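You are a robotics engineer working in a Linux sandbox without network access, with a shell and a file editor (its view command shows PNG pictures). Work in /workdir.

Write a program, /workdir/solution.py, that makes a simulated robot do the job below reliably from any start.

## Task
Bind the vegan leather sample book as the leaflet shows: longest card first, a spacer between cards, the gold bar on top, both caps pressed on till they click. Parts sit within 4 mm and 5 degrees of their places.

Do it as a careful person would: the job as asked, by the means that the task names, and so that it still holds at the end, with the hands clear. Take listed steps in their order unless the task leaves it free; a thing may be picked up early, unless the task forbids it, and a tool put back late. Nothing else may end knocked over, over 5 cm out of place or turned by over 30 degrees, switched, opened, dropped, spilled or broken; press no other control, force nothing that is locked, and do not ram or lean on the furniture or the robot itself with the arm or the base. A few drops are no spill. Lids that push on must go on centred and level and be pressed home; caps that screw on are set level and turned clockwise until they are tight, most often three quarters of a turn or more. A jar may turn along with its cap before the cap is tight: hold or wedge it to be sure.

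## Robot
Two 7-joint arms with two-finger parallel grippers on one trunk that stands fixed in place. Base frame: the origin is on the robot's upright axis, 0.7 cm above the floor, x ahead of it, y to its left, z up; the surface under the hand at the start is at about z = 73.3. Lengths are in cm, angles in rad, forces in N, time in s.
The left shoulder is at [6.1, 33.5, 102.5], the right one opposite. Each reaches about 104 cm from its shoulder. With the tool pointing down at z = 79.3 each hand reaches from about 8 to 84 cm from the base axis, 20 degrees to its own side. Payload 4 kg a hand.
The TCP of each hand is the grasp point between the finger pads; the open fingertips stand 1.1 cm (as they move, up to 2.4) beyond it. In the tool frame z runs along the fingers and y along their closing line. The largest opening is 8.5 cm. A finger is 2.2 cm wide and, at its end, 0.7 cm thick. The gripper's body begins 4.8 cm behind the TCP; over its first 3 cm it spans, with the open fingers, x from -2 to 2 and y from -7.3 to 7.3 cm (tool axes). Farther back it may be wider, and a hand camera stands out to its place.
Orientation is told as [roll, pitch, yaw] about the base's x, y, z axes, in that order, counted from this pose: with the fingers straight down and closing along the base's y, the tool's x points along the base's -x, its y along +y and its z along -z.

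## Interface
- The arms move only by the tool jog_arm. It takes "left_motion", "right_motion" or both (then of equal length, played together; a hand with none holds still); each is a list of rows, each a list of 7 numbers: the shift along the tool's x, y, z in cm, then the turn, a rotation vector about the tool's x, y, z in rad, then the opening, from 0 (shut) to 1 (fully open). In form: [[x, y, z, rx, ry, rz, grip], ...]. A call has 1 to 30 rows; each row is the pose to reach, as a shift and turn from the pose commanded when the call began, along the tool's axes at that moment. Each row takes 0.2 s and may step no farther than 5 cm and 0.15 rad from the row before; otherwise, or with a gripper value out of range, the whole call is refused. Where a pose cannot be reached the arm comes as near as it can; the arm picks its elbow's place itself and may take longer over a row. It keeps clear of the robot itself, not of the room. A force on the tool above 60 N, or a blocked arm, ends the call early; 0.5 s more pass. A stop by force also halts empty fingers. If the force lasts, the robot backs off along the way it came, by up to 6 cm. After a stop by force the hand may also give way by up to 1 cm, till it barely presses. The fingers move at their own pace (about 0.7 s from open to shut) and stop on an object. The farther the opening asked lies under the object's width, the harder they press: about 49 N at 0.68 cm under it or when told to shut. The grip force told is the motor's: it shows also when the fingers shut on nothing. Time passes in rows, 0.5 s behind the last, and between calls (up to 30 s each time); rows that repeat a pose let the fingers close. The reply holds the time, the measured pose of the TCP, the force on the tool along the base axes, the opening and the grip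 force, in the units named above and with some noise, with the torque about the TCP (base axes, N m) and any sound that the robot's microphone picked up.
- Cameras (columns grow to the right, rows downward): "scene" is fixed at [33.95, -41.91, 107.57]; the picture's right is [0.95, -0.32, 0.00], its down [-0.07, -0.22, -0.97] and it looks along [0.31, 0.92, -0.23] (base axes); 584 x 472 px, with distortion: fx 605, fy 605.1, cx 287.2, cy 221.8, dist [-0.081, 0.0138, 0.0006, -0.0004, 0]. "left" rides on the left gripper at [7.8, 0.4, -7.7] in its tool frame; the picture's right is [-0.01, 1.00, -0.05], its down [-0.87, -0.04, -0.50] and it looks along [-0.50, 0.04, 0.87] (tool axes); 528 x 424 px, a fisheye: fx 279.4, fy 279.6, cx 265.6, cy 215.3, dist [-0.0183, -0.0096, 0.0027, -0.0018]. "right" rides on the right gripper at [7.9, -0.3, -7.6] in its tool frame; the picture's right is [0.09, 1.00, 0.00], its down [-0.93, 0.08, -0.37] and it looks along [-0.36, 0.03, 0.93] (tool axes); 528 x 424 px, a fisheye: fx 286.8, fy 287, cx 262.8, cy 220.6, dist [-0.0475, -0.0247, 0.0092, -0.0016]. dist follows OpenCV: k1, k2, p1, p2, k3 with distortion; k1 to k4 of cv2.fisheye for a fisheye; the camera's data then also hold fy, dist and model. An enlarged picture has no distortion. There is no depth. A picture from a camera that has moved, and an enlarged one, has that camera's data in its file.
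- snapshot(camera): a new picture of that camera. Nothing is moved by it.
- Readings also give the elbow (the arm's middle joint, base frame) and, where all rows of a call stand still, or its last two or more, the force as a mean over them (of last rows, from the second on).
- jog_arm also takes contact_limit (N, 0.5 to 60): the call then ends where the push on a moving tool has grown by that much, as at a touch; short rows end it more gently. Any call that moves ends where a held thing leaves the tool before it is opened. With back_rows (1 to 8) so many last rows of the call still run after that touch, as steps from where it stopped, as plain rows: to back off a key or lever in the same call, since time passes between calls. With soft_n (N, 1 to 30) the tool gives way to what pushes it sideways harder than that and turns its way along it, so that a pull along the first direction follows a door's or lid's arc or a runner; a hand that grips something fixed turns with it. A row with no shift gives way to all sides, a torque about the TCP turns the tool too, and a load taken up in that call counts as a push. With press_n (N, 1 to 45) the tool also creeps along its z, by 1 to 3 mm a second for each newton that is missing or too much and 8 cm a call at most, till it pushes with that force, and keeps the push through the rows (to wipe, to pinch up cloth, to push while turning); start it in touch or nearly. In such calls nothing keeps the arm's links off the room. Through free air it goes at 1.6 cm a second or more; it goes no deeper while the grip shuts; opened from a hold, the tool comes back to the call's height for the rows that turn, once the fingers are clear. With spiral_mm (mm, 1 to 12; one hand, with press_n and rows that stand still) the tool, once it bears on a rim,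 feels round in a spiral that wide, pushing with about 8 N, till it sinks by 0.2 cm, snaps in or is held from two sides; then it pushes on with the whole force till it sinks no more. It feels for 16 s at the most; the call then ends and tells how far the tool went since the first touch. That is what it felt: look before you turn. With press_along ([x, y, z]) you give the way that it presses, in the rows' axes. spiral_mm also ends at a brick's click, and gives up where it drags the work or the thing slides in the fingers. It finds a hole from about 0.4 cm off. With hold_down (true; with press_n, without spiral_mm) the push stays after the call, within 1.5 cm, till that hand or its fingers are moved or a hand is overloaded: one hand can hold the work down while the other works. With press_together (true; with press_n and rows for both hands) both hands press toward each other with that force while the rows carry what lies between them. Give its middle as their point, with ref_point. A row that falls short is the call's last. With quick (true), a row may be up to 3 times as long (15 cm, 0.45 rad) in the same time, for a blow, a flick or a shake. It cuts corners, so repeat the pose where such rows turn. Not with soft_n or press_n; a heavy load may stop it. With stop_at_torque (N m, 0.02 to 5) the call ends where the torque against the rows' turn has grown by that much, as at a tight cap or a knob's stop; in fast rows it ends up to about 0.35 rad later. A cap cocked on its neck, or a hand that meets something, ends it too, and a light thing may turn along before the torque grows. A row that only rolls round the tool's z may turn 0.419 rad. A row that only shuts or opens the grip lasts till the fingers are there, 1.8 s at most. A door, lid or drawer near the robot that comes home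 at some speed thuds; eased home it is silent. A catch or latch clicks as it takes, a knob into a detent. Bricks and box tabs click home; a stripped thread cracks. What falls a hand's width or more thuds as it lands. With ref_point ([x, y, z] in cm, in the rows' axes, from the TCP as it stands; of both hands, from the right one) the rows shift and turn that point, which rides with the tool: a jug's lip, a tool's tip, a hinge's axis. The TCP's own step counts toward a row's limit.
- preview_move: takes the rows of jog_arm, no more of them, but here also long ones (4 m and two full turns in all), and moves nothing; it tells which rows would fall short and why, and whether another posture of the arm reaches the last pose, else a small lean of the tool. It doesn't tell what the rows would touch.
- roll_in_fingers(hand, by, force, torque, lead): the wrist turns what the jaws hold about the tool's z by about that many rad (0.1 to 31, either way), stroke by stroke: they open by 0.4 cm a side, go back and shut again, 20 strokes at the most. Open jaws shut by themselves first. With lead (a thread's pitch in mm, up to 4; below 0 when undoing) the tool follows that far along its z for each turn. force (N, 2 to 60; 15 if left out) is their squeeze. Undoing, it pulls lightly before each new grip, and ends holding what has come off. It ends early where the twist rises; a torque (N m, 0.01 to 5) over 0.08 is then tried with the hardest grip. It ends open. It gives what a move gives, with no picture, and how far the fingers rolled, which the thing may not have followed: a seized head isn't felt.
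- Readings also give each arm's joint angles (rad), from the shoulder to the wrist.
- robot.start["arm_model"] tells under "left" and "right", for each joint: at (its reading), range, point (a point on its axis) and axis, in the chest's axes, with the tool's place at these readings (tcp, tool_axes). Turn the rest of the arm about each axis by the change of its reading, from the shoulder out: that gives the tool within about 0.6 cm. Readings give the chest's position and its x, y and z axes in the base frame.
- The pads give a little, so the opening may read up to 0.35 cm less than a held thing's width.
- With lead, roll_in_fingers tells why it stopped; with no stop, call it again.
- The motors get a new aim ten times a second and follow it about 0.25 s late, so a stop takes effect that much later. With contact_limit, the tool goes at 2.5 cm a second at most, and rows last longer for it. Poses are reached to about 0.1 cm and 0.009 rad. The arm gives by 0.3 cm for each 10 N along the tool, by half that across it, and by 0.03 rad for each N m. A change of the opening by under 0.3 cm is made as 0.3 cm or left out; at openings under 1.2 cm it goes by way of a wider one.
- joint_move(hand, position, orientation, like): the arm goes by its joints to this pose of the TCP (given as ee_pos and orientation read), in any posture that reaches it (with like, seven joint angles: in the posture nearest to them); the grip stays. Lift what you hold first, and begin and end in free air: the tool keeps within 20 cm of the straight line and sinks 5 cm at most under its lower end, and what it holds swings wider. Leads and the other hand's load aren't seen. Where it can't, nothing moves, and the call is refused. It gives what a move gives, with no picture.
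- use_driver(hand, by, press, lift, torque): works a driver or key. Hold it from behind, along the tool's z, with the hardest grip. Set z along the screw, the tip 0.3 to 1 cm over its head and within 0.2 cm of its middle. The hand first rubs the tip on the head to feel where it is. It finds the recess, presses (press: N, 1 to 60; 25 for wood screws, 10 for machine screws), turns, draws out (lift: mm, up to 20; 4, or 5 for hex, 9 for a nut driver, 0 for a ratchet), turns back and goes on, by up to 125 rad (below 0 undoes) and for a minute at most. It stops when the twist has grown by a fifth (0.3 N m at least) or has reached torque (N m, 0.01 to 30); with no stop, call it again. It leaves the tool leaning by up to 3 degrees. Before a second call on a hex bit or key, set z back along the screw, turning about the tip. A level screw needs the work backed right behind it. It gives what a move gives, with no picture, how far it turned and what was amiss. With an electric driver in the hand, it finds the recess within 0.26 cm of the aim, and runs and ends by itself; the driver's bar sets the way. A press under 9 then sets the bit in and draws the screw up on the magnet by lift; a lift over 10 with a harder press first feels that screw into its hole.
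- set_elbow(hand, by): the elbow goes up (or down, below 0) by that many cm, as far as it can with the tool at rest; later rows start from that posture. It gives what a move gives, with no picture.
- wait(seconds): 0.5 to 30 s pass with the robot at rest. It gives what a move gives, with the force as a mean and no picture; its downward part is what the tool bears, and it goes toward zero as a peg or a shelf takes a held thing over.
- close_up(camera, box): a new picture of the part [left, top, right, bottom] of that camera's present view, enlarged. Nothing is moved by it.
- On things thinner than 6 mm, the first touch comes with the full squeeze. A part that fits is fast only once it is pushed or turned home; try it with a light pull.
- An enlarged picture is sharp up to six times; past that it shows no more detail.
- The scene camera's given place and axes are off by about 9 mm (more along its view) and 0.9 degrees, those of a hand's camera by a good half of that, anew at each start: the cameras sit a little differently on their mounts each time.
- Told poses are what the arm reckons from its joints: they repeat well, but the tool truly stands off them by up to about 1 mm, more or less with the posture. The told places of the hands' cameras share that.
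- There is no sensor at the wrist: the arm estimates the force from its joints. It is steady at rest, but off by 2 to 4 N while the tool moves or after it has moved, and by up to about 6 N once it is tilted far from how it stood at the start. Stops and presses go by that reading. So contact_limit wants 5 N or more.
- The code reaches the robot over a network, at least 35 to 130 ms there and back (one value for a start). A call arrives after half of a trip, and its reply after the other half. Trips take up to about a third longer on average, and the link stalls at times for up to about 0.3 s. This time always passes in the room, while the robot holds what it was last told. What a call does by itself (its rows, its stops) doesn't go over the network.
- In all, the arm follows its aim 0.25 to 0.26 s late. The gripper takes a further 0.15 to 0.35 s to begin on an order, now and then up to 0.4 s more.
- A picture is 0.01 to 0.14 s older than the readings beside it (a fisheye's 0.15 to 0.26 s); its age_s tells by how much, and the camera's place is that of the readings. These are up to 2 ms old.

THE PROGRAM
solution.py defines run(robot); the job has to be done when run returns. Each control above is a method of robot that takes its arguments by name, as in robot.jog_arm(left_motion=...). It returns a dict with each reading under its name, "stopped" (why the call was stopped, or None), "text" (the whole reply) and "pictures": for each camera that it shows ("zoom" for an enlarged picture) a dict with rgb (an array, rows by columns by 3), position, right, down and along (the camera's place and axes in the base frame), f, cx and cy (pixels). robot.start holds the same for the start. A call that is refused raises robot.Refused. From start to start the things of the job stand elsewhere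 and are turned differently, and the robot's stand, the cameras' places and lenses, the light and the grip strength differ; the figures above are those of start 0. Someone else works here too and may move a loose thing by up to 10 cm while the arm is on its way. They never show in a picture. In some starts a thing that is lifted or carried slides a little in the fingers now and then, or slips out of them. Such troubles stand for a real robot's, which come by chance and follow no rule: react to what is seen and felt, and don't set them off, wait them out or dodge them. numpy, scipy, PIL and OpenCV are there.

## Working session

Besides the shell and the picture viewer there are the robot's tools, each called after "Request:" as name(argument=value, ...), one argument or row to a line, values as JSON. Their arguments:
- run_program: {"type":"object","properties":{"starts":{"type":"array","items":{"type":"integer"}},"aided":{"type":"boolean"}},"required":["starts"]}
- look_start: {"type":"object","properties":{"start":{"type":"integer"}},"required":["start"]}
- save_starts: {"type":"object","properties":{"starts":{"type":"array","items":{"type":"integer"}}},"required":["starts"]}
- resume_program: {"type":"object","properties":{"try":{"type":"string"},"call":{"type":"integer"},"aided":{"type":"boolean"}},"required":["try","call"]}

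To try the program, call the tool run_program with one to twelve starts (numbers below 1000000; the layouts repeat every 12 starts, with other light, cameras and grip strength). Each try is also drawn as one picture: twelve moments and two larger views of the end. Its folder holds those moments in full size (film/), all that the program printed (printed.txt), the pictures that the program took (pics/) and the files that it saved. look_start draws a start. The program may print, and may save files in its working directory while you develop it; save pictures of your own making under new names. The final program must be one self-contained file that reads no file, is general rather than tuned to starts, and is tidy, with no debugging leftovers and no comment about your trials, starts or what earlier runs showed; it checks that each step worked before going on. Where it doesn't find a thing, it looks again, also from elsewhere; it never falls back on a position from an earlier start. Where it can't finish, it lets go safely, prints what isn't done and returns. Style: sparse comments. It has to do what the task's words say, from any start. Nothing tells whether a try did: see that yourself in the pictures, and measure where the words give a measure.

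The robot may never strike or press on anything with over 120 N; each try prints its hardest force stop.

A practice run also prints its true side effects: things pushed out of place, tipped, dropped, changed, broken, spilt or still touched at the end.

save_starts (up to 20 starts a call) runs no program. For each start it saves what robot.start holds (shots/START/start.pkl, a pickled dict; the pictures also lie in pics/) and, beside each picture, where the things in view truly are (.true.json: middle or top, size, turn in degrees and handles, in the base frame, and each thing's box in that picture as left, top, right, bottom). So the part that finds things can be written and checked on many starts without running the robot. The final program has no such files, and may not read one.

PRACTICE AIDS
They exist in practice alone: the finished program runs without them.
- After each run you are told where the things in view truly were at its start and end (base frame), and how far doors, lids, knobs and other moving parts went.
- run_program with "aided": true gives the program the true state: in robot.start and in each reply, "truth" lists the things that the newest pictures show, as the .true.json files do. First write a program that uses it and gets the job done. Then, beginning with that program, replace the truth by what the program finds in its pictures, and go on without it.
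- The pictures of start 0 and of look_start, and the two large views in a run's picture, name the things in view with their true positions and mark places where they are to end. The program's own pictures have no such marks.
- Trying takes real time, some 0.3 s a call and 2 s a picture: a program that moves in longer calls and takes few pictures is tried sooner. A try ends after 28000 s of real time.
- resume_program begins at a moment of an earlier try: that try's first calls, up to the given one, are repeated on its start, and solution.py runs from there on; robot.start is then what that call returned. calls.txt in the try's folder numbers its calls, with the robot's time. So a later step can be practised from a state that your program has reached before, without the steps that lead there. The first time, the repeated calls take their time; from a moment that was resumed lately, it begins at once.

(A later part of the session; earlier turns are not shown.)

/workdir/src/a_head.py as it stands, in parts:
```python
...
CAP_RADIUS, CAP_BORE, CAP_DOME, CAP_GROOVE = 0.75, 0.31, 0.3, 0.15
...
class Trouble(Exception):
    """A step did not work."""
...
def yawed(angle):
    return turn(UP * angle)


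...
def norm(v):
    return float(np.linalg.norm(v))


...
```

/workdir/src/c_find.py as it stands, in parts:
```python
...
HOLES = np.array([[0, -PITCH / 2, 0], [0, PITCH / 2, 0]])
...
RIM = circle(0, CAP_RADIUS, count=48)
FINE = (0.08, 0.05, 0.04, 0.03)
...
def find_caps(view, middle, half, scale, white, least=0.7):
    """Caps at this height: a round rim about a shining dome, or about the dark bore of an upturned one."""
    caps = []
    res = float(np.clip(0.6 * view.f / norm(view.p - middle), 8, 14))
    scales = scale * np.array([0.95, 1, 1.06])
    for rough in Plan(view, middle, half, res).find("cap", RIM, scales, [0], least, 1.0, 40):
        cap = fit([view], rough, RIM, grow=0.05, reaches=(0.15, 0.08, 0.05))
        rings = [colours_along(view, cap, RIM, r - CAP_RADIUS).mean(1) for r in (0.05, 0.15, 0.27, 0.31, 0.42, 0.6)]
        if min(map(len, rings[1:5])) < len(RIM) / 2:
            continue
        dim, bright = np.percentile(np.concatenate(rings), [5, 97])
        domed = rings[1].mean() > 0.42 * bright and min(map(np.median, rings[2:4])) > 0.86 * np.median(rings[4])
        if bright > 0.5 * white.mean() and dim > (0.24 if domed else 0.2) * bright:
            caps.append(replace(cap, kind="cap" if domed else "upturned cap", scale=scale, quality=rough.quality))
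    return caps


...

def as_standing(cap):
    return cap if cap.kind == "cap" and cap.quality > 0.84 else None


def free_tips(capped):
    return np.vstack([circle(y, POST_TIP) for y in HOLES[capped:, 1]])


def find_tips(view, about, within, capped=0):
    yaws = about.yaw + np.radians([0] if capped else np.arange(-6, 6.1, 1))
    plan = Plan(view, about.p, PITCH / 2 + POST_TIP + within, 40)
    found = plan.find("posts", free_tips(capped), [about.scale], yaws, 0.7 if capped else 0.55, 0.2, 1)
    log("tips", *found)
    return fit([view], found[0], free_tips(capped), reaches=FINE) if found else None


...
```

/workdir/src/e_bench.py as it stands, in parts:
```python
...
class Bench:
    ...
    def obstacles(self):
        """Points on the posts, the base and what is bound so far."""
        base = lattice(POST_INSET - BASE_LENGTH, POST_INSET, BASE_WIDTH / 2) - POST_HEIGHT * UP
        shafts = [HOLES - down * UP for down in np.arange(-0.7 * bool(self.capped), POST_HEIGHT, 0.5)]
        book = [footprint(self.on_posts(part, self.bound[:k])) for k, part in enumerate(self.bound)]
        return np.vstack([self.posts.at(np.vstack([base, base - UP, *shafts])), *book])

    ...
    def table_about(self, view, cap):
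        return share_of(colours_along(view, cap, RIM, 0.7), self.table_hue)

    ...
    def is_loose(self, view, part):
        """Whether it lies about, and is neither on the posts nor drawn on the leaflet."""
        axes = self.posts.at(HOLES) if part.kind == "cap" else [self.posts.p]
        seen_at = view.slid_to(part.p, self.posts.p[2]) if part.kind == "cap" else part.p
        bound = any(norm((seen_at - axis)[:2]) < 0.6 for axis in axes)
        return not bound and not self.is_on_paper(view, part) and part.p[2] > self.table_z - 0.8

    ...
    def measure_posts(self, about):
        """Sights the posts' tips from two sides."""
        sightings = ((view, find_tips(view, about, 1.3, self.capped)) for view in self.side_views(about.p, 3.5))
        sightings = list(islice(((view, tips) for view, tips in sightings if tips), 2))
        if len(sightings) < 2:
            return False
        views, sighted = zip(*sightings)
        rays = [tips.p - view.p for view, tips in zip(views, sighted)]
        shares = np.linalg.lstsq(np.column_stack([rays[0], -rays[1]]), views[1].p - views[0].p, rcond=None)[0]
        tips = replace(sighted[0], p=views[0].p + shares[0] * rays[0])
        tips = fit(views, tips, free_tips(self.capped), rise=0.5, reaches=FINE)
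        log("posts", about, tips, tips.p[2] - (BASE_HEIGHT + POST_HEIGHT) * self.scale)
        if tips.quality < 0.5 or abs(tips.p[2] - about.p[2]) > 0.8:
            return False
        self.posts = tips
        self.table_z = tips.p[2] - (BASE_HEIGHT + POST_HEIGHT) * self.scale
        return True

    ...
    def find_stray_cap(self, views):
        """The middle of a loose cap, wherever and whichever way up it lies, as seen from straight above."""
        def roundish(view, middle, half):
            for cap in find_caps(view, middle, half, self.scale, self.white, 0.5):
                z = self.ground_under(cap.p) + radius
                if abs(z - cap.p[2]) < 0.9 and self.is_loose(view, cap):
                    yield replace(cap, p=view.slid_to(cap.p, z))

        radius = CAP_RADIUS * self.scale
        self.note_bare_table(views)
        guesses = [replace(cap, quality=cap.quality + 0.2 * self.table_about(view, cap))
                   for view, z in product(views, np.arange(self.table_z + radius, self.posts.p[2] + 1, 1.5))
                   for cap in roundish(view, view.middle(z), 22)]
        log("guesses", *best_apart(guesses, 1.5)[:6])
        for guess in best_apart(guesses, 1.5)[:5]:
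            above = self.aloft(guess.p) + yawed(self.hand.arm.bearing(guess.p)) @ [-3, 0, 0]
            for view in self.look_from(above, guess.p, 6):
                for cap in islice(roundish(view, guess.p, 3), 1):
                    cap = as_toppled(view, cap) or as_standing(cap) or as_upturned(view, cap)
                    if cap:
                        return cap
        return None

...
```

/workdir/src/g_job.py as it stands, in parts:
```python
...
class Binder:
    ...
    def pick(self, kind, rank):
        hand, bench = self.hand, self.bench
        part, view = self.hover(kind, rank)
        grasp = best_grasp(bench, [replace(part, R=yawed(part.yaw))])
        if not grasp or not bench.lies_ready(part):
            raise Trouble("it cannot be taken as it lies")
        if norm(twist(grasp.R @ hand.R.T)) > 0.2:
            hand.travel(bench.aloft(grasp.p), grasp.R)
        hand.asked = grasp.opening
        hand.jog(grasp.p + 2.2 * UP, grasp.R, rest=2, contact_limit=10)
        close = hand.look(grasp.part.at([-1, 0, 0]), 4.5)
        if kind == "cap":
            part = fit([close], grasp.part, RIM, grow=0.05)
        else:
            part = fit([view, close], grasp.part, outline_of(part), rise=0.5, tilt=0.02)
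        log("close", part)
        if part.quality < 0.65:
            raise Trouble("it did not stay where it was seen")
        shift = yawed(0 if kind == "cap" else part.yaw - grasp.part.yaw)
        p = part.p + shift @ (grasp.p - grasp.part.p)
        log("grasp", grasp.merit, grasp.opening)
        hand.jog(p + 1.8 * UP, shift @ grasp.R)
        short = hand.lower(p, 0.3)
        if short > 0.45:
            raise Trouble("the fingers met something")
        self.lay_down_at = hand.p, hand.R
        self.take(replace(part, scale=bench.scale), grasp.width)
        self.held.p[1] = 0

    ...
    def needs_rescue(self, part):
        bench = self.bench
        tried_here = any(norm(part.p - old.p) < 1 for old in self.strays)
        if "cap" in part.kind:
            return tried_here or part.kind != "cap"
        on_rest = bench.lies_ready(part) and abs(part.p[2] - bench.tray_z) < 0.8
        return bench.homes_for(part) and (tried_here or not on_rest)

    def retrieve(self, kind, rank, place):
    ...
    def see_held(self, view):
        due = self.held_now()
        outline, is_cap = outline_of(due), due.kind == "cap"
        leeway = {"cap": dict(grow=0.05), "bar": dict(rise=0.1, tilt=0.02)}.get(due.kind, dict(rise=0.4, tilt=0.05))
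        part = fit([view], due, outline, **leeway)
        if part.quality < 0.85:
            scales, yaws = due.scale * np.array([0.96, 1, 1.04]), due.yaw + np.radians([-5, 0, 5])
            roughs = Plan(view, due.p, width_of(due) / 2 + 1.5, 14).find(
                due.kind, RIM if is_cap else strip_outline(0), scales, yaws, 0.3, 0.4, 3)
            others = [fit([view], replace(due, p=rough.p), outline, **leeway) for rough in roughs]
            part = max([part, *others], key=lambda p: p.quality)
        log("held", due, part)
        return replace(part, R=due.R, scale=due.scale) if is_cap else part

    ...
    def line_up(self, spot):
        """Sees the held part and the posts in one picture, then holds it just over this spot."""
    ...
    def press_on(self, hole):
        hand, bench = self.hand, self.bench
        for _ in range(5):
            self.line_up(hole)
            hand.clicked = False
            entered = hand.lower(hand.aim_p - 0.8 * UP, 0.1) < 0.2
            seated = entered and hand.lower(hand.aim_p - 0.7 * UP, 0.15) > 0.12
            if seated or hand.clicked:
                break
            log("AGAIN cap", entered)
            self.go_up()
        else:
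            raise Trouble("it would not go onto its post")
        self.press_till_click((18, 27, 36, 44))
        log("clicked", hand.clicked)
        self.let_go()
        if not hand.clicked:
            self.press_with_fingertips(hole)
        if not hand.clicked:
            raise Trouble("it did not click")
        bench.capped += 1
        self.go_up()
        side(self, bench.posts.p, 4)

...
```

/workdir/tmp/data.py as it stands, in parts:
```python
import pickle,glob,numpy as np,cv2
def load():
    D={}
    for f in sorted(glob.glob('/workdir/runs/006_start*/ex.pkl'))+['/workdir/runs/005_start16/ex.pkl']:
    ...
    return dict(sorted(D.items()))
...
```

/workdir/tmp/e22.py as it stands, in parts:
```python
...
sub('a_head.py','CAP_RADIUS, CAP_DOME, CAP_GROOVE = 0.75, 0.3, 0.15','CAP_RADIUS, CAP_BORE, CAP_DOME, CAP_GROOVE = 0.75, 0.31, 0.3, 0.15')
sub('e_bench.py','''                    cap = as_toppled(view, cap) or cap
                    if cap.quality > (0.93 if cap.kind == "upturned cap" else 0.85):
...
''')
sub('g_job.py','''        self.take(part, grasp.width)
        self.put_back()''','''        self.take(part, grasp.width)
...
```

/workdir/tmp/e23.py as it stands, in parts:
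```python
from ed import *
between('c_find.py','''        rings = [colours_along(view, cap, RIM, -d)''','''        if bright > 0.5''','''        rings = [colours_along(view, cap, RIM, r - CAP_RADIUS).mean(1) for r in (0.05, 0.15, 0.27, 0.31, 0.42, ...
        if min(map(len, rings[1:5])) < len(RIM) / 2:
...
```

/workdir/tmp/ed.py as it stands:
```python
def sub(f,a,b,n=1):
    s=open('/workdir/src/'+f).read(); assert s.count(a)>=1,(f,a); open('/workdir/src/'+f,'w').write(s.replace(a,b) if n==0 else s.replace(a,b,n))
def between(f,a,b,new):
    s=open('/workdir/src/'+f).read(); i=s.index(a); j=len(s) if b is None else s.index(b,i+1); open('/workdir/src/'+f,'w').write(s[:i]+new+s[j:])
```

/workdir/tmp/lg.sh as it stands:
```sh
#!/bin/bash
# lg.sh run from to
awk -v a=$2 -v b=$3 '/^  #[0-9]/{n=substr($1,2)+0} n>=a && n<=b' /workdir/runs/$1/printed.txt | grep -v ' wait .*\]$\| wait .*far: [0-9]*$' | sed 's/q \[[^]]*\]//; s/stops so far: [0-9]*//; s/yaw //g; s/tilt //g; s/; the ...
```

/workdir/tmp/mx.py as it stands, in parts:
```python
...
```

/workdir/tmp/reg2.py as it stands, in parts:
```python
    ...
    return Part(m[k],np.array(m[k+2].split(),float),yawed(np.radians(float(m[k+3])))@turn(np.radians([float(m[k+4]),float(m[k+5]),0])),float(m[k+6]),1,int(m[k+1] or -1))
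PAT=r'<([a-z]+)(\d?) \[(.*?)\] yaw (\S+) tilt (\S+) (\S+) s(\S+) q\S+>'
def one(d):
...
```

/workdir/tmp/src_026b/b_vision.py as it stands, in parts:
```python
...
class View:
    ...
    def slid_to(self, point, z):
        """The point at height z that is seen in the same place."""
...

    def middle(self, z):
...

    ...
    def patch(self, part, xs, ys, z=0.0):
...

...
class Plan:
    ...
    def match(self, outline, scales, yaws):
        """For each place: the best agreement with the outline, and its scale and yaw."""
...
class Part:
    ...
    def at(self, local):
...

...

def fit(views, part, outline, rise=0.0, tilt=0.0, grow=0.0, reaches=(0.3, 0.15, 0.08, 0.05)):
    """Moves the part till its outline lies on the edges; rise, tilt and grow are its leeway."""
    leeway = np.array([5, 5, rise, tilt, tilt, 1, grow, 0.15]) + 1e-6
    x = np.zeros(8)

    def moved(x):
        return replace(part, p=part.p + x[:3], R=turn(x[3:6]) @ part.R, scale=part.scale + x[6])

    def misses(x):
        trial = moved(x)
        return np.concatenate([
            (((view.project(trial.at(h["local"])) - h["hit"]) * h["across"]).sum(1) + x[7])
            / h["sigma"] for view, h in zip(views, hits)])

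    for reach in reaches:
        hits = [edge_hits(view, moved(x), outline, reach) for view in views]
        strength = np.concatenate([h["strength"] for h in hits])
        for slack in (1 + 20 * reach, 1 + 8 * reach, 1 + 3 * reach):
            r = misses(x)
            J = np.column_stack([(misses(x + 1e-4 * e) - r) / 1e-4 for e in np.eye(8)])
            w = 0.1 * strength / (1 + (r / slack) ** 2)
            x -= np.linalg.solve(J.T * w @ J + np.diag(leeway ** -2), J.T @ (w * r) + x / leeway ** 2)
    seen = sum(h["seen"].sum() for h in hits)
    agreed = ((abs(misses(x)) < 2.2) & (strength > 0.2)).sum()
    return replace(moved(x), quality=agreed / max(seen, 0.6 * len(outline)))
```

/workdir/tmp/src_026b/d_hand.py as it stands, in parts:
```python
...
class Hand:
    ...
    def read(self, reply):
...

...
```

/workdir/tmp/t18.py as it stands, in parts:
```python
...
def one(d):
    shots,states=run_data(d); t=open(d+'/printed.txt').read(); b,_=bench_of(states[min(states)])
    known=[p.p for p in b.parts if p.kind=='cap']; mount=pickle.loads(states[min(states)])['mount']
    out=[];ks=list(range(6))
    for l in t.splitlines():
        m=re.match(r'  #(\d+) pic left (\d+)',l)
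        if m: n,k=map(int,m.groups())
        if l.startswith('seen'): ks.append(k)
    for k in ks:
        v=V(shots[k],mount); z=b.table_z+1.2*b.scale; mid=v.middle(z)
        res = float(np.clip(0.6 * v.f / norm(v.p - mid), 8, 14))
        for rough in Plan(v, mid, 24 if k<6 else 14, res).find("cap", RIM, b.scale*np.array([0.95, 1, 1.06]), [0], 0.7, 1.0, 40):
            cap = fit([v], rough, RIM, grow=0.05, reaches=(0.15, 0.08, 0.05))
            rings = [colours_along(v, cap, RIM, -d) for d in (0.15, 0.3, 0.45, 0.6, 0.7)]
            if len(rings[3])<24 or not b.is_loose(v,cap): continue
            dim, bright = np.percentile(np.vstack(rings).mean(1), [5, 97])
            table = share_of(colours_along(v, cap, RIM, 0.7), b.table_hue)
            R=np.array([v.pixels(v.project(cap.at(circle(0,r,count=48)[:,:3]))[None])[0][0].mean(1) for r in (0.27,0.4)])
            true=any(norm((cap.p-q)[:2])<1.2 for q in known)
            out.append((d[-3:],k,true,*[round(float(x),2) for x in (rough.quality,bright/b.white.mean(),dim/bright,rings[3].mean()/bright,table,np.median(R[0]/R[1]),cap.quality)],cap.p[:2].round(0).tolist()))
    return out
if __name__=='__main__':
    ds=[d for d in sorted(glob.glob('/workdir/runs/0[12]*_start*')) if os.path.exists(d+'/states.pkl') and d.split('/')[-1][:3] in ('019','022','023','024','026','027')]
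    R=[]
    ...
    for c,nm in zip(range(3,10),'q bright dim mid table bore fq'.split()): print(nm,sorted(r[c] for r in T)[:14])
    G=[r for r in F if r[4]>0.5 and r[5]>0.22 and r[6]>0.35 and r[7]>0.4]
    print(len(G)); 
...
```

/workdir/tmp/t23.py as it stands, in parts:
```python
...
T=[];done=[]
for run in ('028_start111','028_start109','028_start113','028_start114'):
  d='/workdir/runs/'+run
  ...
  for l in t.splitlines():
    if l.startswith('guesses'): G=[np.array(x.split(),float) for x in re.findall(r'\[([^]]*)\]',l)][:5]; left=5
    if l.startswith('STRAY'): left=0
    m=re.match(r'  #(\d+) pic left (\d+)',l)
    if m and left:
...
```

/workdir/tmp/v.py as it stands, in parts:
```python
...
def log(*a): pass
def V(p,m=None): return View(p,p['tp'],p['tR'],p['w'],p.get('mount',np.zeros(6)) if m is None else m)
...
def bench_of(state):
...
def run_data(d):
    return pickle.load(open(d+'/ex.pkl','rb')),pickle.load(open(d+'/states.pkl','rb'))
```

View /workdir/runs/029_start119/film.png

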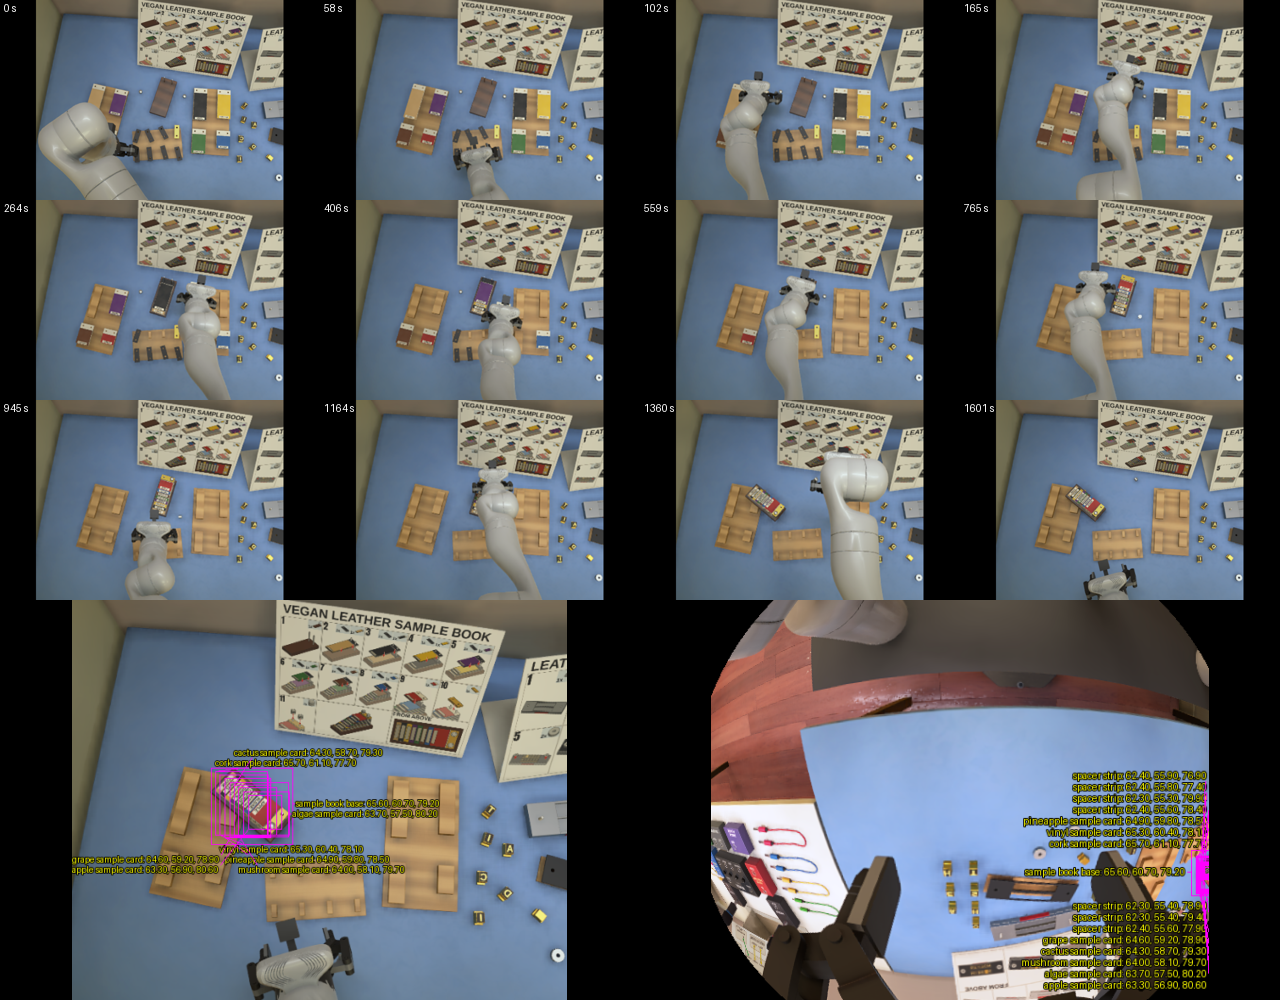

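```bash
cd /workdir && for s in 119 120; do awk '/^  #[0-9]/{n=substr($1,2)+0} /^(STRAY|posts now)/&&n>490{print n, $0}' runs/029_start$s/printed.txt | sed 's/tilt [^s]*s[0-9.]* //g; s/  */ /g' | tail -9; done; bash tmp/lg.sh 029_start119 652 692 130; python3 tmp/mx.py 029 6 250 119:668,704s,743,744s 120:540,541s,546,815,1283,1647 117:561,583s
```

```text
594 STRAY <toppled cap [60.8 56.14 75.25] yaw -111.0 q15.14>
627 STRAY <toppled cap [62.93 39.07 75.25] yaw -84.0 q9.74>
662 posts now <posts [76.29 45.44 81.48] yaw -9.0 q1.00>
668 posts now <posts [76.45 45.39 81.48] yaw -2.8 q0.33>
703 STRAY <toppled cap [78.33 42.12 75.25] yaw -138.0 q15.04>
719 STRAY <toppled cap [78.33 42.08 75.25] yaw -138.0 q13.84>
743 STRAY <cap [75.39 44.18 81.43] yaw -3.0 q0.95>
760 STRAY <cap [75.4 44.17 81.43] yaw -2.7 q0.95>
1032 STRAY <cap [61.39 56.56 75.25] yaw -4.2 q0.93>
540 STRAY <cap [75.72 44.24 73.98] yaw -1.2 q0.94>
559 STRAY <cap [82.98 42.06 73.98] yaw 14.9 q0.92>
577 posts now <posts [87.07 35.65 80.55] yaw 4.2 q1.00>
815 STRAY <cap [61.47 6.26 74.38] yaw -0.0 q0.93>
1283 STRAY <cap [61.46 6.27 74.38] yaw -0.0 q0.93>
1647 STRAY <cap [66.49 20.8 75.63] yaw 1.4 q0.95>
 #652 pic left 131
seen <cap [60.74 56.23 75.67] 4.6 0.0 0.0 s0.937 q0.91>
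 #653 jog_arm [60.16, 55.98, 79.56] F [-1.5, 1.6, 1.6] w 2.45 0.0 
 #655 pic left 132
close <cap [60.72 56.22 75.67] 22.5 0.0 -0.0 s0.938 q1.00>
grasp 5.600 2.405
 #656 jog_arm [60.18, 55.98, 79.2] F [-0.8, 1.8, 1.5] w 2.45 0.0 
 #657 jog_arm [60.15, 55.97, 77.38] F [-1.3, 1.7, 0.5] w 2.45 0.2 
 #658 jog_arm [60.15, 55.98, 77.38] F [-1.5, 1.7, 0.2] w 1.39 93.7 
 #659 jog_arm [60.17, 56.02, 86.01] F [-1.0, 1.7, 0.7] w 1.39 93.6 
 #660 joint_move [69.53, 45.91, 85.96] F [-1.3, 1.7, 0.2] w 1.39 93.6 
 #662 pic left 133
tips <posts [76.24 45.45 81.48] -10.3 0.0 0.0 s0.937 q0.98>
posts now <posts [76.29 45.44 81.48] -9.0 0.0 -0.0 s0.937 q1.00>
held <cap [70.17 46.01 84.28] 9.8 0.3 -0.0 s0.937 q1.00> <cap [70.09 45.47 84.28] 8.6 0.3 -0.0 s0.936 q0.56>
 #663 jog_arm [75.95, 47.56, 84.65] F [-0.9, 0.7, 0.3] w 1.39 93.2 
 #664 jog_arm [76.07, 47.58, 84.34] F [-0.7, 1.5, 6.2] w 1.39 93.7 
AGAIN cap False
 #665 jog_arm [76.12, 47.6, 86.04] F [-1.2, 0.9, 0.7] w 1.39 93.6 
 #666 joint_move [69.59, 46.33, 85.98] F [0.1, 2.1, 0.9] w 1.39 93.7 
 #668 pic left 134
tips <posts [76.29 45.47 81.48] -9.0 0.0 0.0 s0.937 q0.98>
posts now <posts [76.45 45.39 81.48] -2.8 0.0 -0.0 s0.937 q0.33>
held <cap [70.14 45.9 84.28] 9.7 0.3 -0.0 s0.937 q0.56> <cap [68.76 46.1 84.28] 14.4 0.3 -0.0 s0.943 q0.56>
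 #669 jog_arm [77.4, 47.22, 84.54] F [-1.3, 1.3, 1.2] w 1.39 93.6 
 #670 jog_arm [77.4, 47.21, 83.74] F [-1.5, 1.8, -0.5] w 1.39 93.6 
 #671 jog_arm [77.47, 47.21, 83.43] F [-1.6, 1.5, 3.4] w 1.39 93.6 
 #672 jog_arm [77.41, 47.2, 83.46] F [-1.3, 1.6, 1.9] w 1.39 94.0 
 #674 jog_arm [77.4, 47.2, 83.44] F [-1.0, 2.2, 2.4] w 1.39 93.4 
 #676 jog_arm [77.4, 47.22, 83.34] F [0.1, 1.3, 2.9] w 1.39 93.8 
 #678 jog_arm [77.38, 47.22, 83.29] F [-1.4, 0.6, 1.7] w 1.39 93.6 
clicked False
 #680 jog_arm [77.37, 47.22, 83.31] F [-1.3, 0.9, 0.6] w 2.01 0.1 
 #681 jog_arm [77.4, 47.21, 86.01] F [-0.8, 2.1, -0.8] w 2.01 0.1 
 #682 jog_arm [76.15, 46.94, 86.01] F [-0.8, 1.7, 0.6] w 2.04 0.0 
 #683 jog_arm [76.16, 46.93, 86.04] F [-1.2, 1.2, 0.2] w 0.0 69.1 
 #684 jog_arm [76.18, 46.94, 85.0] F [-1.1, 2.2, 1.1] w 0.0 69.1 
 #685 jog_arm [76.23, 46.91, 84.36] F [-1.1, 1.2, 1.3] w 0.0 69.4 
 #686 jog_arm [76.19, 46.89, 84.19] F [-0.5, 1.6, 0.7] w 0.0 69.0 
 #688 jog_arm [76.18, 46.9, 84.11] F [-1.3, 1.0, 0.4] w 0.0 68.5 
 #690 jog_arm [76.17, 46.93, 84.09] F [-0.9, 1.4, 0.8] w 0.0 68.5 
 #692 jog_arm [76.18, 46.89, 86.06] F [-0.9, 0.9, 0.4] w 0.0 68.4 
TROUBLE it did not click
```

View /workdir/tmp/a.png

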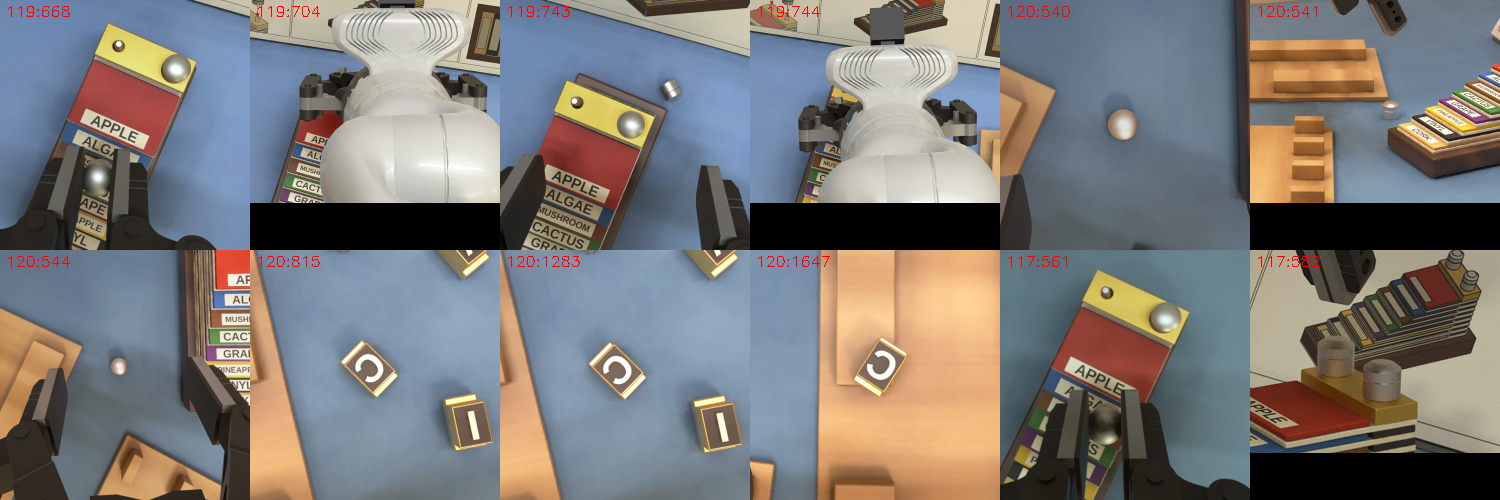

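```bash
cd /workdir/tmp && cat > t24.py <<'E'
from v import *
import re,os
C=[]
for d in sorted(glob.glob('/workdir/runs/0[12]*_start*')):
    if not os.path.exists(d+'/states.pkl') or d.split('/')[-1][:3]<'014': continue
    t=open(d+'/printed.txt').read()
    if 'held <cap' not in t: continue
    shots,states=run_data(d); fresh=False
    for l in t.splitlines():
        m=re.match(r'  #(\d+) pic left (\d+)',l)
        if m: n,k=map(int,m.groups())
        if l.startswith('close <cap'): fresh=True
        if l.startswith('held <cap') and fresh:
            fresh=False
            P=[np.array(x.split(),float) for x in re.findall(r'\[([^]]*)\]',l)]; q=float(l.split(' q')[-1][:4]); s=float(re.search(r' s([\d.]+)',l).group(1)); yaw=float(re.search(r'yaw (\S+)',l).group(1))
            C.append((d.split('start')[1]+':%d'%n,shots[k],P[0],np.radians(yaw),s,q,yawed(-np.radians(yaw))@(P[1]-P[0])))
pickle.dump(C,open('held.pkl','wb'))
print(len(C),sorted(c[5] for c in C)[:25]); D=np.array([c[6] for c in C]); print(np.sort(D[:,0]).round(2)[[0,1,2,3,4,5,len(C)//2,-6,-5,-4,-3,-2,-1]],np.sort(D[:,1]).round(2)[[0,1,2,3,len(C)//2,-4,-3,-2,-1]])
T=[]
for nm,sh,p,yaw,s,q,dd in sorted(C,key=lambda c:c[5]-norm(c[6]))[:16]:
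    v=V(sh); g=np.linspace(1.5,-1.5,180); im=np.clip(1.5*v.patch(Part('cap',p,yawed(yaw),s),g,g)[0],0,255).astype(np.uint8)[:,:,::-1].copy()
    for a in np.arange(0,6.28,0.2): im[int(89.5+45*np.cos(a)),int(89.5+45*np.sin(a))]=(255,0,255)
    cv2.putText(im,'%s %.2f %.2f'%(nm,q,dd[0]),(2,12),0,0.42,(0,0,255),1); T.append(im)
cv2.imwrite('a.png',np.vstack([np.hstack(T[i:i+8]) for i in range(0,len(T),8)]))
E
python3 t24.py
```

```text
80 [0.56, 0.62, 0.68, 0.76, 0.76, 0.79, 0.79, 0.8, 0.82, 0.82, 0.83, 0.84, 0.85, 0.85, 0.85, 0.87, 0.88, 0.88, 0.89, 0.89, 0.89, 0.9, 0.91, 0.91, 0.91]
[-0.17 -0.08 -0.05 -0.03 -0.03 -0.03  0.    0.04  0.04  0.05  0.05  0.05  0.06] [-0.52 -0.1  -0.09 -0.07 -0.01  0.05  0.05  0.06  0.07]
```

View /workdir/tmp/a.png

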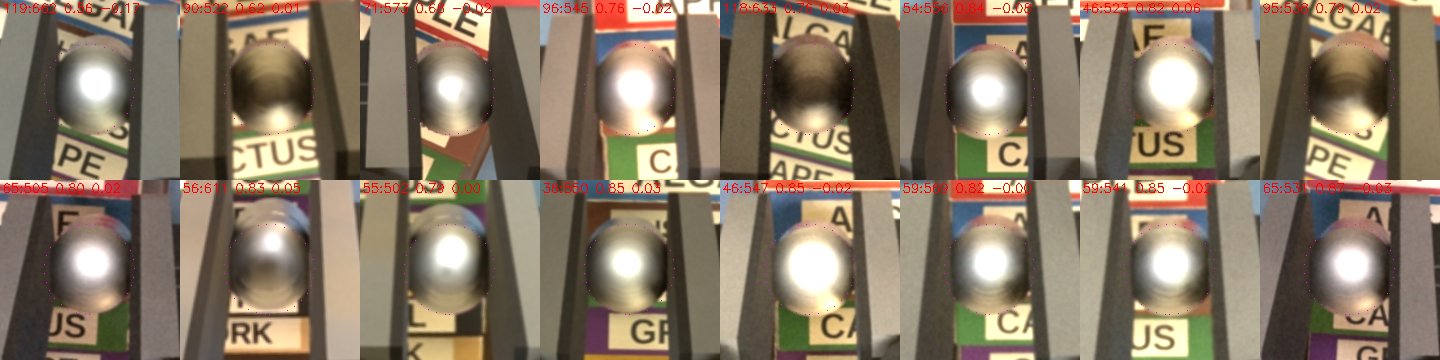

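```bash
cd /workdir && awk '/^  #[0-9]/{n=substr($1,2)+0} /^guesses/&&n>490&&n<700{print n, $0} /^(foot|barrel)/&&n>587&&n<615{print n,$0}' runs/029_start120/printed.txt | sed 's/yaw [^q]*q/q/g; s/  */ /g; s/upturned cap/U/g; s/\(\.[0-9]\)[0-9]\([] ]\)/\1\2/g' | cut -c1-230; python3 tmp/mx.py 029 4 380 120:590,593,596,599
```

```text
508 guesses <cap [75.6 43.7 75.1] q1.15> <cap [91.8 22.9 74.3] q0.92> <cap [81.5 34.0 79.5] q0.84> <cap [73.6 36.4 76.2] q0.70> <U [89.8 35.9 73.9] q0.67> <cap [77.7 33.2 77.8] q0.67>
536 guesses <cap [75.8 44.3 73.9] q1.14> <U [61.3 5.8 74.3] q1.02> <cap [91.8 23.2 74.3] q0.89> <cap [81.4 34.1 79.5] q0.81> <cap [73.7 33.1 76.2] q0.70> <cap [77.5 33.2 77.8] q0.68>
556 guesses <cap [83.1 42.2 73.9] q1.13> <cap [84.3 29.4 73.9] q0.98> <cap [73.8 33.3 76.2] q0.78> <cap [81.7 33.8 79.5] q0.73> <cap [56.4 32.7 75.7 ] q0.70> <cap [77.5 33.0 77.8] q0.70>
594 guesses <cap [91.2 22.9 74.3] q0.87> <U [88.3 40.2 73.9] q0.75> <cap [81.5 33.9 79.5] q0.70> <U [98.9 31.0 74.3] q0.67> <cap [82.5 39.2 73.9] q0.64> <cap [82.4 36.2 80.0] q0.60>
603 barrel <toppled cap [81.8 33.6 79.5] q1.36>
603 foot 0.583
622 guesses <U [61.3 5.9 74.3] q1.00> <cap [93.2 22.7 74.3] q0.91> <cap [96.8 22.6 74.3] q0.89> <cap [81.6 34.0 79.5] q0.79> <cap [77.5 33.2 77.8] q0.70> <U [77.7 -1.0 74.3] q0.70>
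657 guesses <U [61.5 5.6 74.3] q1.01> <cap [84.8 31.0 73.9] q0.94> <cap [93.5 22.2 74.3] q0.87> <cap [81.5 34.1 79.5] q0.78> <cap [77.4 33.3 77.8] q0.74> <cap [73.7 33.2 76.2] q0.71>
689 guesses <U [61.2 6.2 74.3] q1.02> <cap [93.1 22.9 74.3] q0.82> <cap [81.2 34.2 79.5] q0.80> <cap [77.6 33.0 77.8] q0.72> <cap [73.4 36.3 76.2] q0.71> <cap [81.0 37.4 79.5] q0.67>
```

View /workdir/tmp/a.png

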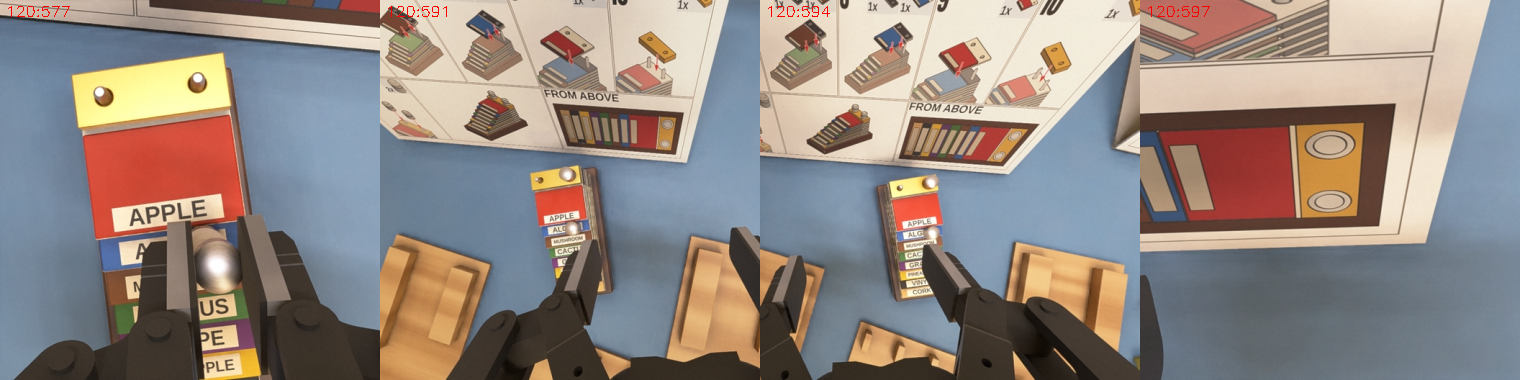

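```bash
cd /workdir/tmp && cat > t25.py <<'E'
from v import *
import re
def dome(view,cap):
    g=np.linspace(-0.72,0.72,37); shades=np.log(view.patch(cap,g,g)[0].mean(2)+10); inside=np.hypot(g,g[:,None])<0.55
    rough=abs(shades-cv2.GaussianBlur(shades,(0,0),1.5))[inside]
    return float(np.percentile(rough,90)),float(np.ptp(np.percentile(shades[inside],[3,98])))
T=[];done=[]
for run in ['028_start111','028_start109','028_start113','028_start114']+['029_start%d'%s for s in range(115,121)]:
  d='/workdir/runs/'+run
  shots,states=run_data(d); t=open(d+'/printed.txt').read(); b,_=bench_of(states[max(states)]); left=0
  for l in t.splitlines():
    if l.startswith('guesses'): G=[np.array(x.split(),float) for x in re.findall(r'\[([^]]*)\]',l)][:5]; left=5
    if l.startswith('STRAY'): left=0
    m=re.match(r'  #(\d+) pic left (\d+)',l)
    if m and left:
        left-=1; v=V(shots[int(m.group(2))]); g=min(G,key=lambda g:norm(v.middle(g[2])-g))
        if norm(v.middle(g[2])-g)>3 or any(r==run and norm(g-q)<0.7 for r,q in done): continue
        done.append((run,g))
        C=find_caps(v,g,3,b.scale,b.white,0.5)
        if not C: continue
        f=C[0]; r,c=dome(v,f)
        x=np.linspace(1.6,-1.6,110); im=np.clip(v.patch(replace(f,R=np.eye(3)),x,x)[0],0,255).astype(np.uint8)[:,:,::-1].copy()
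        cv2.putText(im,'%.0f %.2f q%.2f'%(c/r,c,f.quality),(2,12),0,0.42,(0,0,255),1); T.append((c/r,im))
T=[im for q,im in sorted(T,key=lambda t:-t[0])][:42]
while len(T)%14: T.append(T[0]*0)
cv2.imwrite('a.png',np.vstack([np.hstack(T[i:i+14]) for i in range(0,len(T),14)]))
E
python3 t25.py
python3 - <<'E'
s=open('t18.py').read()
s=s.replace("for r in (0.27,0.4)])","for r in (0.27,0.6)])").replace("np.median(R[0]/R[1])","np.median(R[0])/np.median(R[1])").replace("'026','027')","'026','027','029')")
s=s[:s.index("    G=[r for")]+"    print(sorted((r[8],r[6],r[0],r[1]) for r in F if r[4]>0.5 and r[5]>0.22 and r[6]<0.58 and r[7]>0.4)[-12:])\n"
open('t26.py','w').write(s)
E
python3 t26.py | tail -4
```

```text
table [0.6, 0.69, 0.72, 0.79, 0.81, 0.92, 1.0, 1.0, 1.0, 1.0, 1.0, 1.0, 1.0, 1.0]
bore [0.96, 0.99, 1.01, 1.04, 1.04, 1.04, 1.07, 1.07, 1.11, 1.11, 1.12, 1.14, 1.15, 1.15]
fq [0.0, 0.0, 0.0, 0.0, 0.23, 0.25, 0.25, 0.27, 0.31, 0.4, 0.44, 0.44, 0.44, 0.46]
[(0.63, 0.48, 't90', 1), (0.64, 0.36, 't82', 1), (0.65, 0.35, 't98', 4), (0.66, 0.54, 't53', 5), (0.68, 0.53, 't53', 5), (0.7, 0.42, 't89', 5), (0.92, 0.49, '117', 4), (1.2, 0.39, 't82', 0), (1.21, 0.41, '106', 1), (1.22, 0.57, '118', 123), (1.23, 0.34, 't94', 0), (1.28, 0.35, '118', 0)]
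```

View /workdir/tmp/a.png

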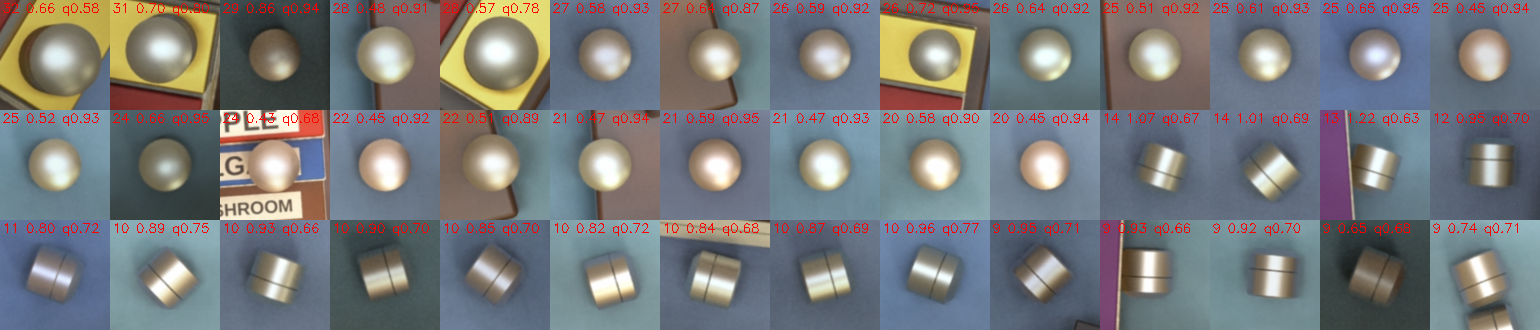

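```bash
cd /workdir/tmp && cat > e24.py <<'E'
from ed import *
between('c_find.py','def as_standing(','def free_tips(','''def as_standing(view, cap):
    """The cap with its dome up, or None: the dome's shading is strong but smooth."""
    steps = np.linspace(-0.72, 0.72, 37)
    shades = np.log(view.patch(cap, steps, steps)[0].mean(2) + 10)
    inside = np.hypot(steps, steps[:, None]) < 0.55
    rough = np.percentile(abs(shades - cv2.GaussianBlur(shades, (0, 0), 1.5))[inside], 90)
    contrast = np.ptp(np.percentile(shades[inside], [3, 98]))
    log("dome", float(contrast), float(contrast / rough))
    return replace(cap, kind="cap") if contrast > max(14.5 * rough, 0.22) else None


''')
sub('c_find.py','''        domed = rings[1].mean() > 0.42 * bright and min(map(np.median, rings[2:4])) > 0.86 * np.median(rings[4])
''','''        shades = [np.median(ring) for ring in rings]
        domed = rings[1].mean() > 0.48 * bright and min(shades[2:4]) > 0.85 * max(shades[4:])
''')
sub('c_find.py','''for r in (0.05, 0.15, 0.27, 0.31, 0.42, 0.6)]
        if min(map(len, rings[1:5])) < len(RIM) / 2:''','''for r in (0.05, 0.15, 0.27, 0.31, 0.42, 0.6)]
        if min(map(len, rings)) < len(RIM) / 2:''')
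sub('e_bench.py','as_standing(cap)','as_standing(view, cap)')
sub('b_vision.py','''def fit(views, part, outline, rise=0.0, tilt=0.0, grow=0.0, reaches=(0.3, 0.15, 0.08, 0.05)):
    """Moves the part till its outline lies on the edges; rise, tilt and grow are its leeway."""
    leeway = np.array([5, 5, rise, tilt, tilt, 1, grow, 0.15]) + 1e-6''','''def fit(views, part, outline, rise=0.0, tilt=0.0, grow=0.0, spin=1.0, reaches=(0.3, 0.15, 0.08, 0.05)):
    """Moves the part till its outline lies on the edges; rise, tilt, grow and spin are its leeway."""
    leeway = np.array([5, 5, rise, tilt, tilt, spin, grow, 0.15]) + 1e-6''')
sub('c_find.py','free_tips(capped), reaches=FINE)','free_tips(capped), spin=1 - capped, reaches=FINE)')
sub('e_bench.py','rise=0.5, reaches=FINE)','rise=0.5, spin=1 - self.capped, reaches=FINE)')
between('e_bench.py','''        axes = self.posts.at(HOLES) if part.kind''','''        return not bound''','''        if "cap" in part.kind:
            bound = any(norm(view.slid_to(part.p, tip[2]) - tip) < 1.2 for tip in self.posts.at(HOLES))
        else:
            bound = norm((part.p - self.posts.p)[:2]) < 0.6
''')
sub('g_job.py','''            part = max([part, *others], key''','''            others = [other for other in others if other.quality > 0.7 or not is_cap]
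            part = max([part, *others], key''')
sub('g_job.py','''            raise Trouble("it did not stay where it was seen")
''','''            raise Trouble("it did not stay where it was seen")
        if kind == "cap" and not as_standing(close, part):
            raise Trouble("it does not stand upright")
''')
sub('g_job.py','''        for _ in range(5):
            self.line_up(hole)
''','''        for aside in (0, 0, 0.12, -0.12, 0):
            self.line_up(hole + [0, aside, 0])
''')
E
python3 e24.py
cat > t27.py <<'E'
from v import *
import re,os
import v as vv
Q=[];R=[]
vv.log=lambda *a:Q.append(a[1:])
for d in sorted(glob.glob('/workdir/runs/0[12]*_start*')):
    if not os.path.exists(d+'/states.pkl') or d.split('/')[-1][:3]<'014': continue
    t=open(d+'/printed.txt').read()
    if 'close <cap' not in t: continue
    shots,states=run_data(d)
    for l in t.splitlines():
        m=re.match(r'  #(\d+) pic left (\d+)',l)
        if m: n,k=map(int,m.groups())
        if l.startswith('close <cap') and float(l.split(' q')[-1][:4])>0.65:
            p=np.array(re.search(r'\[([^]]*)\]',l).group(1).split(),float); s=float(re.search(r' s([\d.]+)',l).group(1))
            as_standing(V(shots[k]),Part('cap',p,np.eye(3),s)); R.append((round(Q[-1][1],1),round(Q[-1][0],2),d.split('start')[1],n))
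print(len(R),sorted(R)[:14]); print(sorted(R,key=lambda r:r[1])[:6])
E
python3 t27.py
```

```text
141 [(5.4, 0.97, '110', 87), (6.0, 1.17, '112', 115), (9.2, 0.48, '101', 525), (12.7, 0.73, '113', 88), (13.1, 0.69, '54', 547), (13.7, 0.67, '118', 626), (14.1, 0.51, '53', 537), (15.0, 0.64, '65', 522), (16.0, 0.71, '55', 494), (16.2, 0.65, '76', 584), (16.4, 0.56, '113', 351), (16.5, 0.52, '46', 516), (16.5, 0.61, '56', 603), (16.5, 0.63, '74', 747)]
[(17.0, 0.35, '57', 578), (19.5, 0.44, '57', 599), (18.9, 0.47, '110', 115), (9.2, 0.48, '101', 525), (19.8, 0.49, '95', 529), (22.8, 0.49, '111', 307)]
```

```bash
cd /workdir/tmp && python3 - <<'E'
from ed import *
sub('g_job.py','''        if kind == "cap" and not as_standing(close, part):
            raise Trouble("it does not stand upright")
''','')
E
cat > t28.py <<'E'
from v import *
import re,os
import v as vv
Q=[];R=[]
vv.log=lambda *a:Q.append(a[1:])
for d in sorted(glob.glob('/workdir/runs/0[12]*_start*')):
    if not os.path.exists(d+'/states.pkl') or d.split('/')[-1][:3]<'019': continue
    shots,states=run_data(d); t=open(d+'/printed.txt').read(); b,st=bench_of(states[min(states)])
    known=[p.p for p in b.parts if p.kind=='cap' and p.quality>0.8]; ks=list(range(6))
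    for l in t.splitlines():
        m=re.match(r'  #(\d+) pic left (\d+)',l)
        if m: n,k=map(int,m.groups())
        if l.startswith('seen'): ks.append(k)
        if l.startswith('DROP') and 'close <cap' in t[:t.index(l)]: break
    for k in ks:
        v=V(shots[k],st['mount']); mid=v.middle(b.table_z+1.2*b.scale)
        for c in find_caps(v,mid,24 if k<6 else 14,b.scale,b.white):
            if b.table_about(v,c)>0.4 and b.is_loose(v,c):
                as_standing(v,c); R.append((round(Q[-1][1],1),c.kind[0],round(c.quality,2),d.split('start')[1],k,any(norm((c.p-q)[:2])<1.2 for q in known)))
T=sorted(r[:5] for r in R if r[5]); F=sorted((r[:5] for r in R if not r[5] and r[1]=='c'),reverse=True)
print(len(T),T[:10]); print([r for r in T if r[1]=='u']); print(len(F),F[:30])
E
python3 t28.py
```

```text
Traceback (most recent call last):
  File "/workdir/tmp/t28.py", line 8, in <module>
    shots,states=run_data(d); t=open(d+'/printed.txt').read(); b,st=bench_of(states[min(states)])
                                                                                    ~~~^^^^^^^^
ValueError: min() iterable argument is empty
```

```bash
cd /workdir/tmp && sed -i "s/t=open(d+'\/printed.txt').read(); b,st=bench_of/t=open(d+'\/printed.txt').read()\n    if not states: continue\n    b,st=bench_of/" t28.py && python3 t28.py
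```

```text
666 [(14.0, 'c', 0.81, '52', 2), (14.2, 'c', 0.72, '93', 61), (16.3, 'c', 0.87, '83', 0), (17.3, 'c', 0.85, '83', 75), (17.8, 'c', 0.7, '70', 104), (18.1, 'c', 0.82, '56', 0), (18.5, 'c', 0.72, '61', 4), (18.6, 'c', 0.85, '83', 167), (19.2, 'c', 0.9, '116', 5), (19.7, 'c', 0.96, '98', 111)]
[]
8 [(33.9, 'c', 0.72, '75', 0), (33.4, 'c', 0.95, '60', 121), (29.0, 'c', 0.71, '75', 0), (24.7, 'c', 0.95, '99', 116), (23.1, 'c', 0.95, '98', 115), (14.7, 'c', 0.73, '94', 3), (12.8, 'c', 0.71, '100', 5), (10.8, 'c', 0.72, '52', 1)]
```

```bash
cd /workdir/tmp && cat > e25.py <<'E'
from ed import *
sub('e_bench.py','''                if abs(z - cap.p[2]) < 0.9 and self.is_loose(view, cap):
''','''                borne = self.table_about(view, cap) > 0.3 or kit.query(cap.p[:2])[0] < 4
                if borne and abs(z - cap.p[2]) < 0.9 and self.is_loose(view, cap):
''')
sub('e_bench.py','''        radius = CAP_RADIUS * self.scale
''','''        radius = CAP_RADIUS * self.scale
        kit = cKDTree(np.vstack([self.obstacles(), *map(rest_under, self.rested)])[:, :2])
''')
E
python3 e25.py; cd ..; ./build.sh; head -c 1500 runs/029_start120/calls.txt | tail -n 3; grep -n "=====\|DROP" runs/029_start120/printed.txt | tail -4
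```

```text
78 131.6 s jog_arm
79 132.6 s wait
80 132.7 650:===== bar 7
690:===== cap 8
707:DROP 1.140
819:===== cap 8
```

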